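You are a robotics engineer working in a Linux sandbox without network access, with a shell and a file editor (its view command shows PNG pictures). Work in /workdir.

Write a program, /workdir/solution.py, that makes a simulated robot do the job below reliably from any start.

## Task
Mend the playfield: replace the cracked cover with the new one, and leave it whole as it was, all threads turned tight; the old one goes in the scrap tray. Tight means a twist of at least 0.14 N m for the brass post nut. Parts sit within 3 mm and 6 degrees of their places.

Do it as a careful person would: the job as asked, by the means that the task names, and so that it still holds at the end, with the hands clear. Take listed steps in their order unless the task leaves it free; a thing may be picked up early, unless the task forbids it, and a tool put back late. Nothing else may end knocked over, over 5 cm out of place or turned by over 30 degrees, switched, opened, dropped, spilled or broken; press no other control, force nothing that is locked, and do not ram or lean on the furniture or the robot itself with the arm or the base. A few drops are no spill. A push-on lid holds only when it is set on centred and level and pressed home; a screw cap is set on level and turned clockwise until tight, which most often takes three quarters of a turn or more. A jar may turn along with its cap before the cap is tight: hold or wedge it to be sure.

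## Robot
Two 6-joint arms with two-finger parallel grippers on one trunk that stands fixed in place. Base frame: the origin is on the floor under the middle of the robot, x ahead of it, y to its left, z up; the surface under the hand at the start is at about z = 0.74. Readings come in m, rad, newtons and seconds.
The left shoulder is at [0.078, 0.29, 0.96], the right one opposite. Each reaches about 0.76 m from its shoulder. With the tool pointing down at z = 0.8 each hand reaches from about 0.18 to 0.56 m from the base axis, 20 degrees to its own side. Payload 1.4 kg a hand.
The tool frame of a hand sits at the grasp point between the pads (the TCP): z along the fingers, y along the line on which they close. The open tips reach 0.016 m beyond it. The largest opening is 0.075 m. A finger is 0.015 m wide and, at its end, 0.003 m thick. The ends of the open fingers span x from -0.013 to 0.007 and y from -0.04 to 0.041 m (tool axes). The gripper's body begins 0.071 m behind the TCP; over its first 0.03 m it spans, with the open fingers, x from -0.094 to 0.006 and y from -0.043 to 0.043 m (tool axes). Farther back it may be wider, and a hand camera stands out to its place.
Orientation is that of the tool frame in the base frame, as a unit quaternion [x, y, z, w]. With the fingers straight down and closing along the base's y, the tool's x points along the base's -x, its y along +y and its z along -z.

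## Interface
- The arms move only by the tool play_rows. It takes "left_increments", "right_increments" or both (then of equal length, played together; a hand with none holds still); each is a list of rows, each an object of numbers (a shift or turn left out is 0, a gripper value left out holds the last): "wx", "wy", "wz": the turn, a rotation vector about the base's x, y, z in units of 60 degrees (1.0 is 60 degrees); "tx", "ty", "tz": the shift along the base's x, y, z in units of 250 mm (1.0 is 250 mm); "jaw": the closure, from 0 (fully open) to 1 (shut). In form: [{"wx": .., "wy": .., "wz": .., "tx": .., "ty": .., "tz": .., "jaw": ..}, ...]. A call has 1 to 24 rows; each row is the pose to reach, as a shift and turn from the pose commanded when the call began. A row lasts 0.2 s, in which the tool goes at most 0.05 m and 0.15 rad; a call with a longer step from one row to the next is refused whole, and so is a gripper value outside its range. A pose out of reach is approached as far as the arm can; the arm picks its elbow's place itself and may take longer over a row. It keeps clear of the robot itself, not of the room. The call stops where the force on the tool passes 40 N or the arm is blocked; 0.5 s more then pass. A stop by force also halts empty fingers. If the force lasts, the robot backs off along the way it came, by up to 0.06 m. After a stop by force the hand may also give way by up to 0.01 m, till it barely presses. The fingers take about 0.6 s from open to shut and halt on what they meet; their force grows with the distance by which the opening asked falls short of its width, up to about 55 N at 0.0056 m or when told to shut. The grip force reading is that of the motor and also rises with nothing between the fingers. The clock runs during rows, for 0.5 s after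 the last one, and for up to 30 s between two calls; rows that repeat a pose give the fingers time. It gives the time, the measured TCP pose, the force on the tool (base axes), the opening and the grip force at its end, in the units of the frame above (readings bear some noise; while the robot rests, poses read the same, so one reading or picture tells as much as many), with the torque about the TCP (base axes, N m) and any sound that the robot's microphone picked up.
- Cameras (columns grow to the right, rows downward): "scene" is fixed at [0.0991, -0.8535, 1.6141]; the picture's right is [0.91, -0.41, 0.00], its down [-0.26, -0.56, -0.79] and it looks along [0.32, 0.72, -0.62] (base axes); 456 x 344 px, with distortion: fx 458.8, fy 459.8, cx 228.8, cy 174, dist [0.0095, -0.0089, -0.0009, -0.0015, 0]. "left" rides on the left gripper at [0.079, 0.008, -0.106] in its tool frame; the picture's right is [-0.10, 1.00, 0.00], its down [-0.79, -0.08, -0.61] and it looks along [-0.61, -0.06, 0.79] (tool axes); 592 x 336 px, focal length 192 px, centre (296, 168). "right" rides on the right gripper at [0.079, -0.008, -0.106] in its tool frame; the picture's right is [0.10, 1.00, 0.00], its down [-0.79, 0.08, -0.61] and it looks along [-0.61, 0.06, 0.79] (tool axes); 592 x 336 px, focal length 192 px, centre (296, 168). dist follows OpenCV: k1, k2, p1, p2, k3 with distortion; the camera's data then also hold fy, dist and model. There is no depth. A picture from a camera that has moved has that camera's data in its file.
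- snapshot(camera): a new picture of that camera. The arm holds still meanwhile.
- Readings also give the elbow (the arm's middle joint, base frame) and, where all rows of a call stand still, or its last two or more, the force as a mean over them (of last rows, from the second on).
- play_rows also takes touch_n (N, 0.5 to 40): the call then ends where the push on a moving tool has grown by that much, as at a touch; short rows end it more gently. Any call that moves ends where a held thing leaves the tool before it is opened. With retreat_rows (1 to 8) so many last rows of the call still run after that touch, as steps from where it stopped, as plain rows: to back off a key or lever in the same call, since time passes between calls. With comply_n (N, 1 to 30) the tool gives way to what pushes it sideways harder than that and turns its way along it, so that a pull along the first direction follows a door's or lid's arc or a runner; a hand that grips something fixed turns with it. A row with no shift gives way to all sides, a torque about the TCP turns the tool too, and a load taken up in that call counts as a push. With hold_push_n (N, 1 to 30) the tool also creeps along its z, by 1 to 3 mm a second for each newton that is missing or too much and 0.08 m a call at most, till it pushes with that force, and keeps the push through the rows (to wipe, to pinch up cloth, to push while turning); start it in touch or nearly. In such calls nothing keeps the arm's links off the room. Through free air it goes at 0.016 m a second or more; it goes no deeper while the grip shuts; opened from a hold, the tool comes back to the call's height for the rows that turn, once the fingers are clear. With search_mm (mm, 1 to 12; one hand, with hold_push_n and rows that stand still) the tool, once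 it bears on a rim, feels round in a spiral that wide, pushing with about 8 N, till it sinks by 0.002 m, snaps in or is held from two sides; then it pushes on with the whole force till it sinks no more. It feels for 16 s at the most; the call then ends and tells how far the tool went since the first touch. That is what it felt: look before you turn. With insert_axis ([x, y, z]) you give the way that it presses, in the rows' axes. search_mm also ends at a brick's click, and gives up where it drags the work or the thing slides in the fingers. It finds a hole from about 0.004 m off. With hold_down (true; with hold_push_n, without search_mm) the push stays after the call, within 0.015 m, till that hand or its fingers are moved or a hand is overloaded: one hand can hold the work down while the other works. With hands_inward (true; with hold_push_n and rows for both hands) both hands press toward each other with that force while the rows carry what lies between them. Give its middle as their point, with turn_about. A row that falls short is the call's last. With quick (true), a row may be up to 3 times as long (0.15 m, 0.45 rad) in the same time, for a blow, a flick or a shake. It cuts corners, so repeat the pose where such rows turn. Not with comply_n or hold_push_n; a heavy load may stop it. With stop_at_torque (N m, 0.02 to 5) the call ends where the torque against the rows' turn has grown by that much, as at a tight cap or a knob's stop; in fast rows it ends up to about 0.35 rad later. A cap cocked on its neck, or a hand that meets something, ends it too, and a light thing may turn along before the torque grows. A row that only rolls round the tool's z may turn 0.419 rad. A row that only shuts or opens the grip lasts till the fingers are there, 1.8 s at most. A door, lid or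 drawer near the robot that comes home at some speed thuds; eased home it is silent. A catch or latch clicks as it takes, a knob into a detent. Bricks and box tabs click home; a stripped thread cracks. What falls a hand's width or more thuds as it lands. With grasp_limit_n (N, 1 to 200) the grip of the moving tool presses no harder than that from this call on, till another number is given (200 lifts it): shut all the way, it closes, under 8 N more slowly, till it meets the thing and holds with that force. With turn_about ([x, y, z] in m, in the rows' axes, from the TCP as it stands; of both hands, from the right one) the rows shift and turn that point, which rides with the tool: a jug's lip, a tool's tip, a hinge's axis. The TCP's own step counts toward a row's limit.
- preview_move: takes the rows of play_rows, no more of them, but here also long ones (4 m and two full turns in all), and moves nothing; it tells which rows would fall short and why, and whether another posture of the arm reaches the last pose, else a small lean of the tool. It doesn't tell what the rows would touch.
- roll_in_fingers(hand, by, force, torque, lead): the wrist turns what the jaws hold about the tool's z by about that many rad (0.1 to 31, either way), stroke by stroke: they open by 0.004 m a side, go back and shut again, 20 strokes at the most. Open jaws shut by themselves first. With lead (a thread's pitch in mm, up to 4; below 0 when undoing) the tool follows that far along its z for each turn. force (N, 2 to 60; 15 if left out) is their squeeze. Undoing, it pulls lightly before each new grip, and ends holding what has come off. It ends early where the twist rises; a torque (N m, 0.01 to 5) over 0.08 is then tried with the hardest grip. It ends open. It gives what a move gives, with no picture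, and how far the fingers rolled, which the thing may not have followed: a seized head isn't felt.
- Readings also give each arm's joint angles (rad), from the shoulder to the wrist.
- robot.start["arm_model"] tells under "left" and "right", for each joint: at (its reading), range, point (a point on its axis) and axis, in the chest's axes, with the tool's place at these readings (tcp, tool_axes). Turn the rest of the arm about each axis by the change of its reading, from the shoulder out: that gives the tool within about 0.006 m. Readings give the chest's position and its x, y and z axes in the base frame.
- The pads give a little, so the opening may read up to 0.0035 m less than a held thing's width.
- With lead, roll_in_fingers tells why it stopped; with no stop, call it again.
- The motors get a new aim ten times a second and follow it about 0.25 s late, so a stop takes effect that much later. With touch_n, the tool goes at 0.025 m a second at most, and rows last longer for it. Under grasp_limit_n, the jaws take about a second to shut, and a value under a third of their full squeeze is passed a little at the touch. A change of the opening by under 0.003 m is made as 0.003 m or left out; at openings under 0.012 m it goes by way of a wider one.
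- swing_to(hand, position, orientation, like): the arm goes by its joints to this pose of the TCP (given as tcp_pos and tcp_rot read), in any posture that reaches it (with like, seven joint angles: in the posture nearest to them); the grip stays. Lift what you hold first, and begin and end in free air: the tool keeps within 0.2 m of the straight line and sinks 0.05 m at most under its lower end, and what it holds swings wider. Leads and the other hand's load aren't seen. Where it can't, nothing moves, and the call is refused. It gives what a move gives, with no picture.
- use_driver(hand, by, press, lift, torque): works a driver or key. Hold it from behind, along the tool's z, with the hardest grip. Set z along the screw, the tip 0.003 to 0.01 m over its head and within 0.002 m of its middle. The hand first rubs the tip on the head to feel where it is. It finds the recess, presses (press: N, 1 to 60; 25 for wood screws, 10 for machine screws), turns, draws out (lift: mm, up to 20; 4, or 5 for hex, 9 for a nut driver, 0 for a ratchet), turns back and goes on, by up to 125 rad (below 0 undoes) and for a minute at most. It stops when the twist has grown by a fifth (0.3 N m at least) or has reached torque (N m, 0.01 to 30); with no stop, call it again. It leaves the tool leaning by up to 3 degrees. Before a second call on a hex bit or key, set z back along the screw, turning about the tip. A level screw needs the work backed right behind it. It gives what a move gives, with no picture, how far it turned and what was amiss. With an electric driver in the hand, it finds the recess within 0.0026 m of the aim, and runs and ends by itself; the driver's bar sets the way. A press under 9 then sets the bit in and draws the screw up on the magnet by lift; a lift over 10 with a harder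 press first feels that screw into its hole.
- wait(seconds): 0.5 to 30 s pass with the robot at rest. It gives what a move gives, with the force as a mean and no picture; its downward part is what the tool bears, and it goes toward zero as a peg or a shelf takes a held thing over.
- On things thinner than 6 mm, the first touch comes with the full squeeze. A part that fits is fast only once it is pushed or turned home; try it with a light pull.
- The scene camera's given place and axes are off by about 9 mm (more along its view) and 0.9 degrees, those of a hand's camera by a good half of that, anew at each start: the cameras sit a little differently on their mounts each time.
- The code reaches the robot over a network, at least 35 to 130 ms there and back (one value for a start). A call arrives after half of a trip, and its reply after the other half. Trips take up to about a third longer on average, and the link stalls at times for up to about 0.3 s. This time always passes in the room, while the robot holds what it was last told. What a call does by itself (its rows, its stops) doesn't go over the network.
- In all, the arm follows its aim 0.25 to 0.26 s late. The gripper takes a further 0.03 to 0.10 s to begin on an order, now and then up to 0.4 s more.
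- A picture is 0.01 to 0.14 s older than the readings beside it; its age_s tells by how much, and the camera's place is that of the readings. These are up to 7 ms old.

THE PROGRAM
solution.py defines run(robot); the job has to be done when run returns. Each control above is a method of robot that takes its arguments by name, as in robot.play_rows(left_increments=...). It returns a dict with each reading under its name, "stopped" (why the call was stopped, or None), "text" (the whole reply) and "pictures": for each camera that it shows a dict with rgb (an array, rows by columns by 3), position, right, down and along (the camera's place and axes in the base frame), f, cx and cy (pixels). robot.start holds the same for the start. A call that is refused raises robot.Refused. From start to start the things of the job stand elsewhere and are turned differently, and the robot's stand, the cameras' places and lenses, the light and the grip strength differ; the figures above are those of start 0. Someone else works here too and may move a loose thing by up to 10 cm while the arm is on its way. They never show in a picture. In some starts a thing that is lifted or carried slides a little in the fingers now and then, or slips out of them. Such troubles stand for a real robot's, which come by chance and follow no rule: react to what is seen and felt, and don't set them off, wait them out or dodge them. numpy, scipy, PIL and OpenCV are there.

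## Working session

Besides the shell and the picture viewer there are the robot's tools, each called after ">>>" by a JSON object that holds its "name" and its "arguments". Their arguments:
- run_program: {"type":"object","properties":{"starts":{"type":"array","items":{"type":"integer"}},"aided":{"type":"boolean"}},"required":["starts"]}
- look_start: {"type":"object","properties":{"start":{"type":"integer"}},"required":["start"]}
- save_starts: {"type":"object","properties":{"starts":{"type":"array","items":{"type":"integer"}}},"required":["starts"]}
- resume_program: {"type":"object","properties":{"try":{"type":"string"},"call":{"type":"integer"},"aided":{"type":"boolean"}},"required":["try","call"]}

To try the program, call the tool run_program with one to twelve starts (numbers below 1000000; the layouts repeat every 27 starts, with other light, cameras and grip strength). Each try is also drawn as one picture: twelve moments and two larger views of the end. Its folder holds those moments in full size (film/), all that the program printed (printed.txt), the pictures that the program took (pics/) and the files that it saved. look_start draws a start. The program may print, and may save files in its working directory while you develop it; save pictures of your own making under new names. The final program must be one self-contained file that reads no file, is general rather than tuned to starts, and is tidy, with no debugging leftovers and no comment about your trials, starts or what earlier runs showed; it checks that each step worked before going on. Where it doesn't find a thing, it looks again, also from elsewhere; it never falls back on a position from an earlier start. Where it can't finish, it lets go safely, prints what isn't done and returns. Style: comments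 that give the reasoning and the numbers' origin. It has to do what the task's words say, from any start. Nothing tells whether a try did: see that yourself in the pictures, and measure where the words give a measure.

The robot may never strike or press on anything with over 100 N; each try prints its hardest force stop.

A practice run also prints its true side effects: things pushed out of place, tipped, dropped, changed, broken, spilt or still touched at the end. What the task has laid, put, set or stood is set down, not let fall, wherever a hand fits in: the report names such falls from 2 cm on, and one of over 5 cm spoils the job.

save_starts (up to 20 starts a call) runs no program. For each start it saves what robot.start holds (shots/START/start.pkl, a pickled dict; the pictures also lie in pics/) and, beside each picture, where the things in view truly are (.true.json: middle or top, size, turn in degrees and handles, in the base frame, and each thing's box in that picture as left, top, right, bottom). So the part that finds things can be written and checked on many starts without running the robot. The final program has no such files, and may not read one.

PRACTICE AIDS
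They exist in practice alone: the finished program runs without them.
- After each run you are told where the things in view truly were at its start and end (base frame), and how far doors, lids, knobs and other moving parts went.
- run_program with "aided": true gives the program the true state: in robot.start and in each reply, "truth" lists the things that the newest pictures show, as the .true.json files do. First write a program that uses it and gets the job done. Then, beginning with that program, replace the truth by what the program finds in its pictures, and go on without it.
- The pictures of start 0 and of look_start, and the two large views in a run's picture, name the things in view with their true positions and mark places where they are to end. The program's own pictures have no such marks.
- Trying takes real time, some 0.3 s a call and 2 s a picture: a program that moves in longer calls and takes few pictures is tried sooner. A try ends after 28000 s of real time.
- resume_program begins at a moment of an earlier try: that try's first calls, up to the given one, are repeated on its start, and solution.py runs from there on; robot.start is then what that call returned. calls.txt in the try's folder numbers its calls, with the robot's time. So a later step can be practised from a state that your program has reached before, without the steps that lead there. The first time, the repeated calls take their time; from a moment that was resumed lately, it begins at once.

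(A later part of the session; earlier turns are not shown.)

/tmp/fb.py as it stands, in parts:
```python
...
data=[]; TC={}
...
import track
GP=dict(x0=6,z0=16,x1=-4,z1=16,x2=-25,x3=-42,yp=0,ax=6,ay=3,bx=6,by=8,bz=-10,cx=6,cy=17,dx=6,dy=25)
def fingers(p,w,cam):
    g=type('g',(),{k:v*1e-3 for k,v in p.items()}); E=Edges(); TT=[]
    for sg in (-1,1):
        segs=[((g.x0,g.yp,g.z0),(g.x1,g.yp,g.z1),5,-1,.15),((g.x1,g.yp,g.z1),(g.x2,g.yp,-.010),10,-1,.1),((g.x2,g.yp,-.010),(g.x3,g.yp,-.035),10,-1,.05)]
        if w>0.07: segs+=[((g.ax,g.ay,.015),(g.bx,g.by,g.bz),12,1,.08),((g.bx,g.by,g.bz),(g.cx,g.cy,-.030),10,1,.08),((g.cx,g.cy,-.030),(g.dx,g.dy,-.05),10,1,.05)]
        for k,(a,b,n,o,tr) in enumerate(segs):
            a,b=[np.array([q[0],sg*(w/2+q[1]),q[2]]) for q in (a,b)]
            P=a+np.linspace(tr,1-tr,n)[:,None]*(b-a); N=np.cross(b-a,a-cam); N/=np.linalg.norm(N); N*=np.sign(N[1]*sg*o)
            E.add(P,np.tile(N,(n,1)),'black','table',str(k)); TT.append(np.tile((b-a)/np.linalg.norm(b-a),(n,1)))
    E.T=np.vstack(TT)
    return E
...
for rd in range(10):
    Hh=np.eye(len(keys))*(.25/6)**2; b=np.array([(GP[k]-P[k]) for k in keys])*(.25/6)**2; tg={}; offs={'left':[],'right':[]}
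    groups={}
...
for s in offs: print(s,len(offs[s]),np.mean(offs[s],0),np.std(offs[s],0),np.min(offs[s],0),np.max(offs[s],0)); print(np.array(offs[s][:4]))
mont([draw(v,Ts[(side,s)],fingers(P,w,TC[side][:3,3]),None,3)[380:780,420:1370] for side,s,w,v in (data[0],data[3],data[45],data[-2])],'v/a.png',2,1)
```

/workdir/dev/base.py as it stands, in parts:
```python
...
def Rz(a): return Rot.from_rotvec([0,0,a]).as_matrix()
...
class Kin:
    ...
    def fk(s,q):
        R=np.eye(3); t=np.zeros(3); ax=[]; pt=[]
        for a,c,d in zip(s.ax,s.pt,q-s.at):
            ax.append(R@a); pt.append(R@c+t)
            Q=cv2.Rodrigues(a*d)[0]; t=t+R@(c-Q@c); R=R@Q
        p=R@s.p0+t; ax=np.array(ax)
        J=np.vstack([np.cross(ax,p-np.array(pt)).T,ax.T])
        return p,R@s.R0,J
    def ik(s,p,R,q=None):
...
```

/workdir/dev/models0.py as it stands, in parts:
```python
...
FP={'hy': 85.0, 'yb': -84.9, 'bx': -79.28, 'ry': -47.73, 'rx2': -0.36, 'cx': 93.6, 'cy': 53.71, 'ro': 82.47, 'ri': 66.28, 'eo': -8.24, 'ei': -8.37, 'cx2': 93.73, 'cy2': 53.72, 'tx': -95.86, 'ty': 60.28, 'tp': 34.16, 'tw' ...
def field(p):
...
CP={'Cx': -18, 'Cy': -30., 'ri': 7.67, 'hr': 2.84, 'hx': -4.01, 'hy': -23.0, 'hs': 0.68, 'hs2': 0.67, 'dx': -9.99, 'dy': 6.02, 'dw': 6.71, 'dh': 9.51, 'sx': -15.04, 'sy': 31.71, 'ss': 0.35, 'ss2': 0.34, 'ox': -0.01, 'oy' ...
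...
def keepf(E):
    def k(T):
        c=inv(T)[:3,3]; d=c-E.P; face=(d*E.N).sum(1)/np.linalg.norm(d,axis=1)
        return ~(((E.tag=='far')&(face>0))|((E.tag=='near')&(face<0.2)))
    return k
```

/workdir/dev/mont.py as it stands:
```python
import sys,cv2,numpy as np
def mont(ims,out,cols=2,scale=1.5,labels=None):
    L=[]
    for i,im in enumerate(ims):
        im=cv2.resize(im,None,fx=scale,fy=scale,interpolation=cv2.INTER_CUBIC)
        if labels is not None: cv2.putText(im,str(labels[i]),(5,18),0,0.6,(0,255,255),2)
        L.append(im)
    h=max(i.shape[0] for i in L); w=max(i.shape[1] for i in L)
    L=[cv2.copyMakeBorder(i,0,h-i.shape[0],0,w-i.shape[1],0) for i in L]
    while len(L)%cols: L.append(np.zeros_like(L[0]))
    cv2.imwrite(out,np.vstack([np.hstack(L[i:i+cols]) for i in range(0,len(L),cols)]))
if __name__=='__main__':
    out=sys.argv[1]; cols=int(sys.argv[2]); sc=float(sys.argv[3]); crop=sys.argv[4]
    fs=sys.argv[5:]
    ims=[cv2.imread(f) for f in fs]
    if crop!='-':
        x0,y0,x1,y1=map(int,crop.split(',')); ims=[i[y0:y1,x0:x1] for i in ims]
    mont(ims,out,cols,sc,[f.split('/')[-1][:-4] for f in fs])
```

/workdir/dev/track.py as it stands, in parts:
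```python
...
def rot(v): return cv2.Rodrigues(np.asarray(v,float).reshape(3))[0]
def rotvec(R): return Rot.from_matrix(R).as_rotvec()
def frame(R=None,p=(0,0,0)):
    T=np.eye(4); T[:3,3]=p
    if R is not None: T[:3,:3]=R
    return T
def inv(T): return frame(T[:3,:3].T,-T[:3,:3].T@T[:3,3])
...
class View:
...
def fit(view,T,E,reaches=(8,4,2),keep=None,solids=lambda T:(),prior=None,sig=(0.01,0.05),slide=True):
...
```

View /workdir/v/a.png

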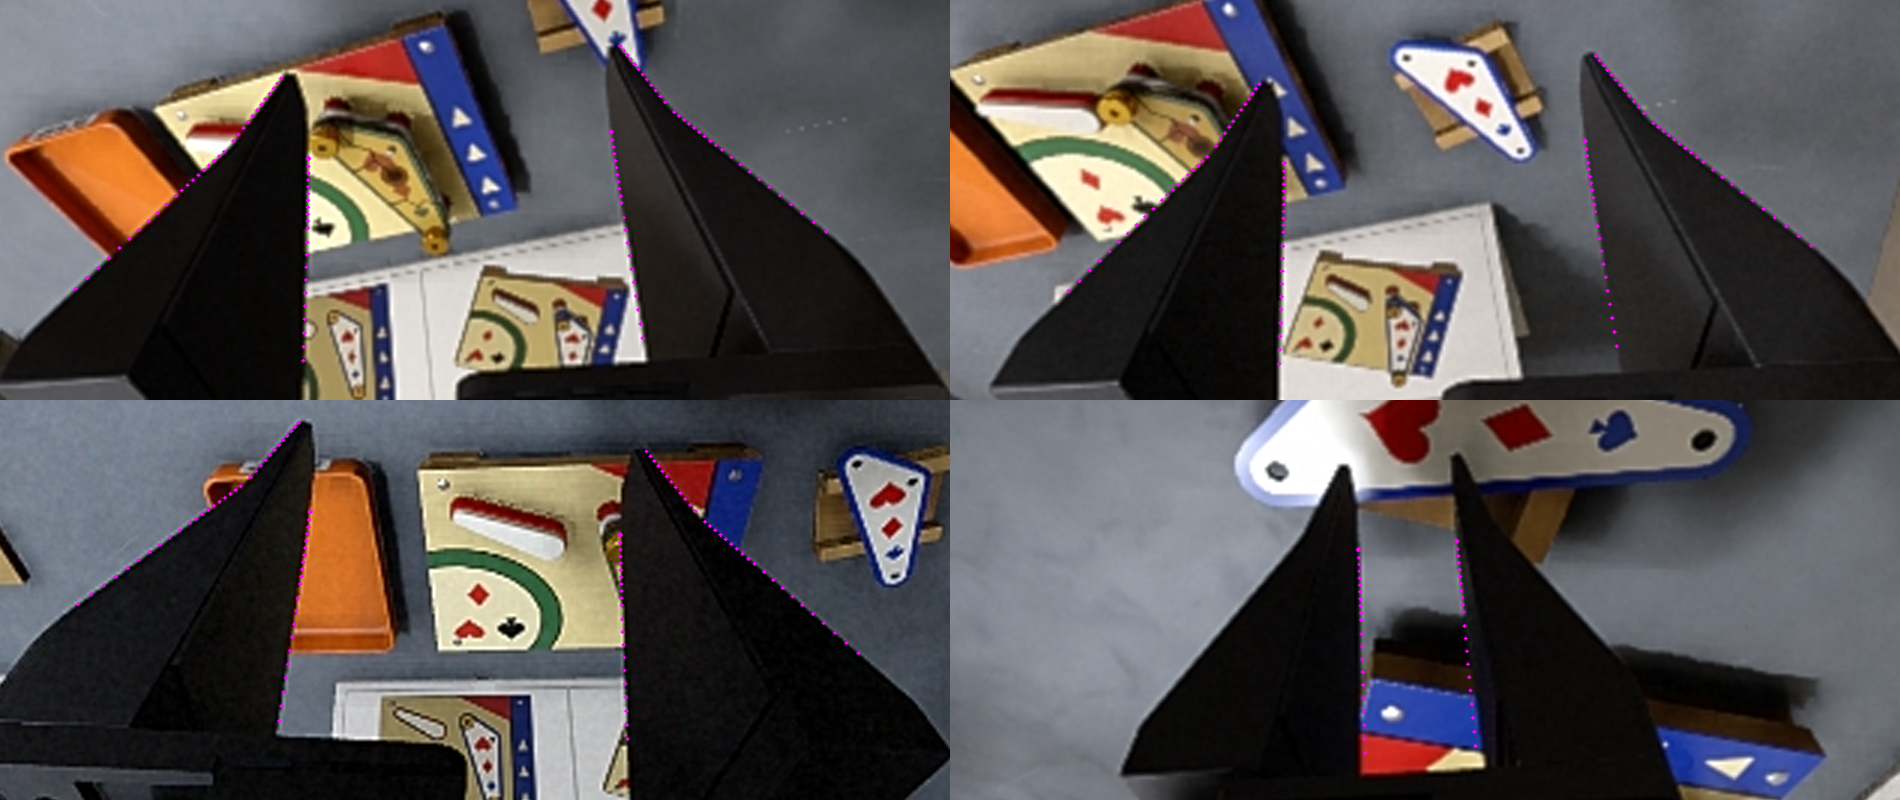

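```bash
cd /workdir; python3 - <<'EOF'
s=open('/tmp/fb.py').read()
s=s.replace("GP=dict(x0=6,z0=16,x1=-4,z1=16,x2=-25,x3=-42,yp=0,","GP=dict(z0=16,z1=16,x1=-3.5,x15=-13,x2=-25,x3=-40,yp=0,")
s=s.replace("segs=[((g.x0,g.yp,g.z0),(g.x1,g.yp,g.z1),5,-1,.15),((g.x1,g.yp,g.z1),(g.x2,g.yp,-.010),10,-1,.1),","segs=[((.0055,g.yp,g.z0),(-.0015,g.yp,g.z1),5,-1,.1),((g.x1,g.yp,.015),(g.x15,g.yp,.005),5,-1,.15),((g.x15,g.yp,.005),(g.x2,g.yp,-.010),8,-1,.06),")
s=s.replace("(.25/6)**2","(.25/1.5)**2").replace("ay=3,bx=6,by=8,bz=-10,cx=6,cy=17,dx=6,dy=25","ay=2.5,bx=7,by=6.6,bz=-14,cx=7,cy=12,dx=7,dy=20")
s=s.replace("3)[380:780,420:1370] for side,s,w,v in (data[0],data[3],data[45],data[-2])],'v/a.png',2,1)","5)[660:1000,1050:1950] for side,s,w,v in (data[0],data[3],data[45],data[-2])],'v/a.png',2,1)")
open('/tmp/fb.py','w').write(s)
EOF
python3 /tmp/fb.py | tail -12
```

```text
{'0': (687, -0.01, 0.23), '1': (631, -0.0, 0.22), '2': (1110, 0.04, 0.22), '3': (1451, -0.01, 0.27), '4': (1623, 0.0, 0.13), '5': (1447, 0.01, 0.13), '6': (1498, 0.0, 0.1)}
{'z0': 15.4, 'z1': 15.7, 'x1': -5.3, 'x15': -14.7, 'x2': -24.9, 'x3': -40.6, 'yp': 0.3, 'ax': 6.6, 'ay': 2.5, 'bx': 7.9, 'by': 6.6, 'bz': -13.8, 'cx': 9.1, 'cy': 12.0, 'dx': 10.0, 'dy': 19.4}
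left 40 [ -0.15  -0.41  -0.65  -0.24   0.02   0.1  110.15] [ 3.46  3.18  5.03  0.28  0.22  0.15 21.78] [ -7.21  -7.34 -12.19  -0.74  -0.43  -0.27  67.  ] [  5.99   7.45  10.88   0.4    0.84   0.42 236.  ]
[[ -1.64   2.9    2.25  -0.52  -0.06   0.16 236.  ]
 [  2.52   3.3   -7.    -0.54  -0.15   0.14  94.  ]
 [ -1.78  -5.52   4.85  -0.14   0.02  -0.02 112.  ]
 [  0.72  -1.45   2.1    0.17   0.14   0.22 109.  ]]
right 40 [  0.13  -0.21   0.67   0.15  -0.02  -0.09 101.03] [4.01 2.36 5.11 0.31 0.28 0.16 9.37] [-7.23 -5.33 -8.76 -0.66 -0.59 -0.42 78.  ] [  8.56   3.97  11.28   0.78   0.63   0.35 118.  ]
[[  5.28   2.31   0.52   0.47   0.63  -0.3  102.  ]
 [  5.65   0.77  -1.42   0.12   0.05   0.04  98.  ]
 [  1.    -0.59  -5.56   0.27   0.31  -0.21 107.  ]
 [  2.76  -0.31  -0.55   0.29  -0.07  -0.22 113.  ]]
```

View /workdir/v/a.png

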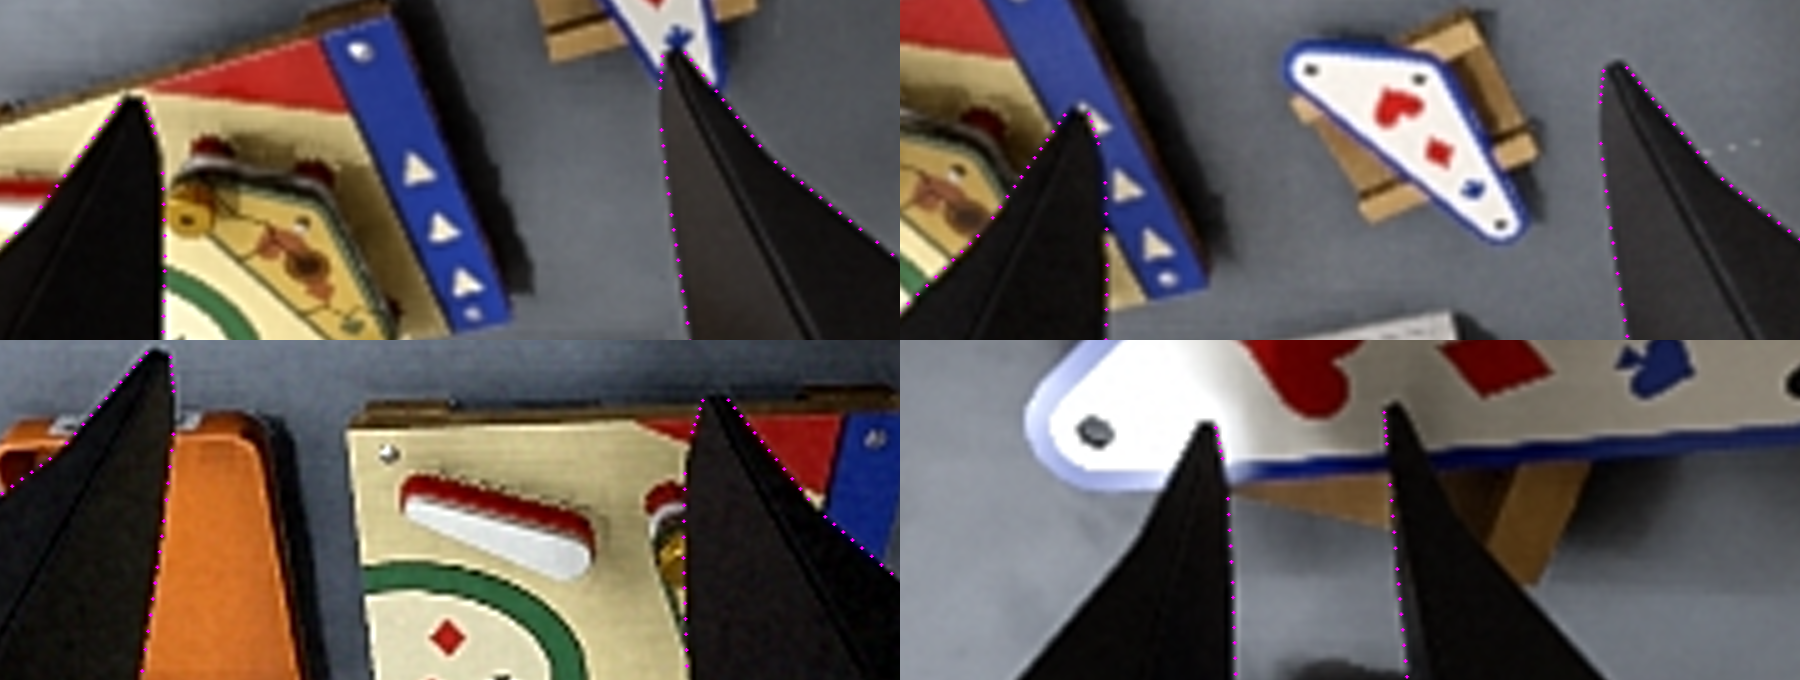

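```bash
cd /workdir
cat > /tmp/t.py <<'EOF'
import sys; sys.path.insert(0,'/workdir/dev')
from vis0 import *
from models0 import *
from scipy.optimize import least_squares
np.set_printoptions(precision=2)
log=pickle.load(open('runs/005_start0/log.pkl','rb'))
E=field(FP); TW=frame(Rz(np.radians(-78.3)),[0.494,0.0555,0.764])@frame(None,[.035,-.006,0])
st=pickle.load(open('shots/0/start.pkl','rb')); K=Kin(st,'left')
TC0=pickle.load(open('dev/TC.pkl','rb'))['left']
TC=frame(rot(np.radians([-.52,-.06,.16]))@TC0[:3,:3],TC0[:3,3]+np.array([-1.64,2.9,2.25])*1e-3)
D=[]; qp=K.at
for k,e in enumerate(log[:22]):
    v=View(e['r']['pictures']['left']); f=fit(v,inv(v.T)@TW,E,(16,8,4,2,2),keep=keepf(E),solids=sol)
    Tr=v.T@inv(TC0); q=K.ik(Tr[:3,3],Tr[:3,:3],qp); sg=np.sign(q-qp); qp=q
    if f is None or f['n']<130: continue
    Tt=TW@inv(f['T'])@inv(TC)
    qt=K.ik(Tt[:3,3],Tt[:3,:3],q)
    if qt is None: continue
    print(k,f['n'],(Tt[:3,3]-Tr[:3,3])*1e3,np.degrees(rotvec(Tt[:3,:3]@Tr[:3,:3].T)),'dq',np.degrees(qt-q),sg)
    D.append((q,sg,Tt))
def pred(x,q,sg,mode):
    p,R,J=K.fk(q); g=J[2]  # lever of a weight at the tool
    dq=x[:6]+(x[6:12]*sg if mode>0 else 0)+(x[12:18]*g if mode>1 else 0)
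    p,R,_=K.fk(q+dq); return p+x[18:21]*.1,R
for mode in range(3):
    def res(x):
        o=[]
        for q,sg,Tt in D:
            p,R=pred(x,q,sg,mode); o+=list((p-Tt[:3,3])*1e3)+list(rotvec(R@Tt[:3,:3].T)*200)
        return np.r_[o,x*20]
    r=least_squares(res,np.zeros(21)); e=r.fun[:-21].reshape(-1,6)
    print(mode,e.std(0),np.degrees(r.x))
EOF
python3 /tmp/t.py
```

```text
0 225 [ 0.84  2.46 -0.33] [-1.99  0.68 -0.66] dq [-0.96 -0.53  1.2  -1.01 -2.08 -1.6 ] [ 1.  1. -1. -1.  1.  1.]
1 311 [ 1.14  2.62 -1.52] [-1.99  0.68 -0.63] dq [-0.94 -0.93  2.17 -1.59 -2.08 -1.56] [ 1.  1. -1.  1. -1. -1.]
2 341 [-1.15  2.18 -1.12] [-1.63  0.72 -1.45] dq [-0.81 -0.52  1.22 -0.87 -2.25 -1.8 ] [-1. -1.  1. -1.  1.  1.]
3 282 [-1.38  1.62 -1.7 ] [-1.34  0.74 -1.97] dq [-0.74 -0.43  1.12 -0.83 -2.45 -1.94] [-1. -1.  1. -1.  1. -1.]
4 280 [-0.54  2.22 -1.73] [-1.    0.79 -1.99] dq [-0.72 -0.34  0.98 -0.64 -2.28 -1.94] [ 1.  1. -1.  1. -1. -1.]
5 219 [-0.53  2.25 -3.93] [-0.41  0.81 -1.99] dq [-0.59  0.01  0.77 -0.53 -1.98 -1.85] [ 1.  1.  1. -1. -1. -1.]
6 223 [ 0.71  4.72 -3.23] [-0.26  0.54 -1.98] dq [-0.9   0.06  0.52 -0.16 -2.16 -1.97] [-1. -1.  1. -1. -1. -1.]
7 201 [-0.2   1.63 -2.66] [-0.85  1.   -1.69] dq [-0.61  0.06  0.47 -0.28 -2.01 -1.72] [ 1.  1. -1.  1.  1.  1.]
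8 308 [-0.14 -0.44 -4.11] [-1.43  1.83 -0.95] dq [-0.66  1.2  -1.71  1.15 -2.24 -1.62] [-1.  1. -1.  1. -1. -1.]
9 306 [ 0.26  0.93 -3.31] [-1.71  1.45 -0.83] dq [-0.84  0.42 -0.34  0.38 -2.18 -1.69] [-1. -1.  1. -1.  1.  1.]
10 350 [-0.32  0.74 -1.72] [-1.83  0.93 -1.24] dq [-0.68 -0.17  0.66 -0.36 -2.19 -1.76] [-1.  1. -1. -1. -1.  1.]
11 299 [-0.99  1.3   0.48] [-2.13  0.21 -0.9 ] dq [-0.79 -0.78  1.65 -1.28 -2.09 -1.7 ] [-1. -1.  1.  1.  1.  1.]
12 137 [-1.21 -0.15  1.73] [-1.77  0.26 -0.92] dq [-0.59 -0.27  0.42 -0.28 -1.78 -1.52] [-1. -1.  1. -1.  1.  1.]
13 248 [-1.65  0.4   1.68] [-1.69  0.04 -0.85] dq [-0.6  -0.57  0.99 -0.76 -1.63 -1.44] [ 1. -1.  1. -1. -1.  1.]
14 327 [-1.33  0.51  0.47] [-1.71  0.52 -0.85] dq [-0.56 -0.65  1.36 -1.1  -1.74 -1.4 ] [ 1.  1. -1.  1.  1. -1.]
15 238 [0.42 1.29 0.64] [-2.44 -0.16 -0.52] dq [-1.01 -0.53  0.83 -0.89 -2.22 -1.71] [-1. -1.  1. -1. -1. -1.]
16 184 [1.03 0.07 0.46] [-2.59 -0.5  -0.49] dq [-0.83 -0.62  1.02 -1.26 -2.22 -1.68] [-1.  1. -1. -1. -1. -1.]
17 186 [0.48 1.4  1.91] [-2.62 -0.26 -0.41] dq [-1.01 -0.65  0.85 -0.75 -2.28 -1.82] [-1.  1. -1. -1.  1. -1.]
18 196 [1.61 1.26 0.21] [-2.73 -0.6  -0.36] dq [-1.01 -0.57  1.03 -1.31 -2.39 -1.75] [-1.  1. -1.  1.  1. -1.]
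0 [0.84 0.77 1.15 0.91 1.3  0.64] [-0.58  0.24 -0.07 -0.26 -2.15 -1.53 -0.    0.   -0.   -0.    0.    0.    0.   -0.   -0.    0.   -0.    0.   -0.37  1.35  0.11]
1 [0.74 0.77 1.01 0.86 1.27 0.65] [-0.59  0.48 -0.31 -0.26 -2.14 -1.53 -0.01  0.09  0.17  0.02 -0.02  0.02 -0.    0.    0.   -0.   -0.    0.   -0.77  1.43  0.69]
2 [0.54 0.76 0.54 0.76 0.84 0.66] [-0.78 -0.96 -0.15 -0.14 -2.16 -1.71  0.    0.03  0.03 -0.03 -0.02  0.01  0.   -2.48  0.1  -2.1  -2.58  0.   -0.95  0.42 -0.35]
```

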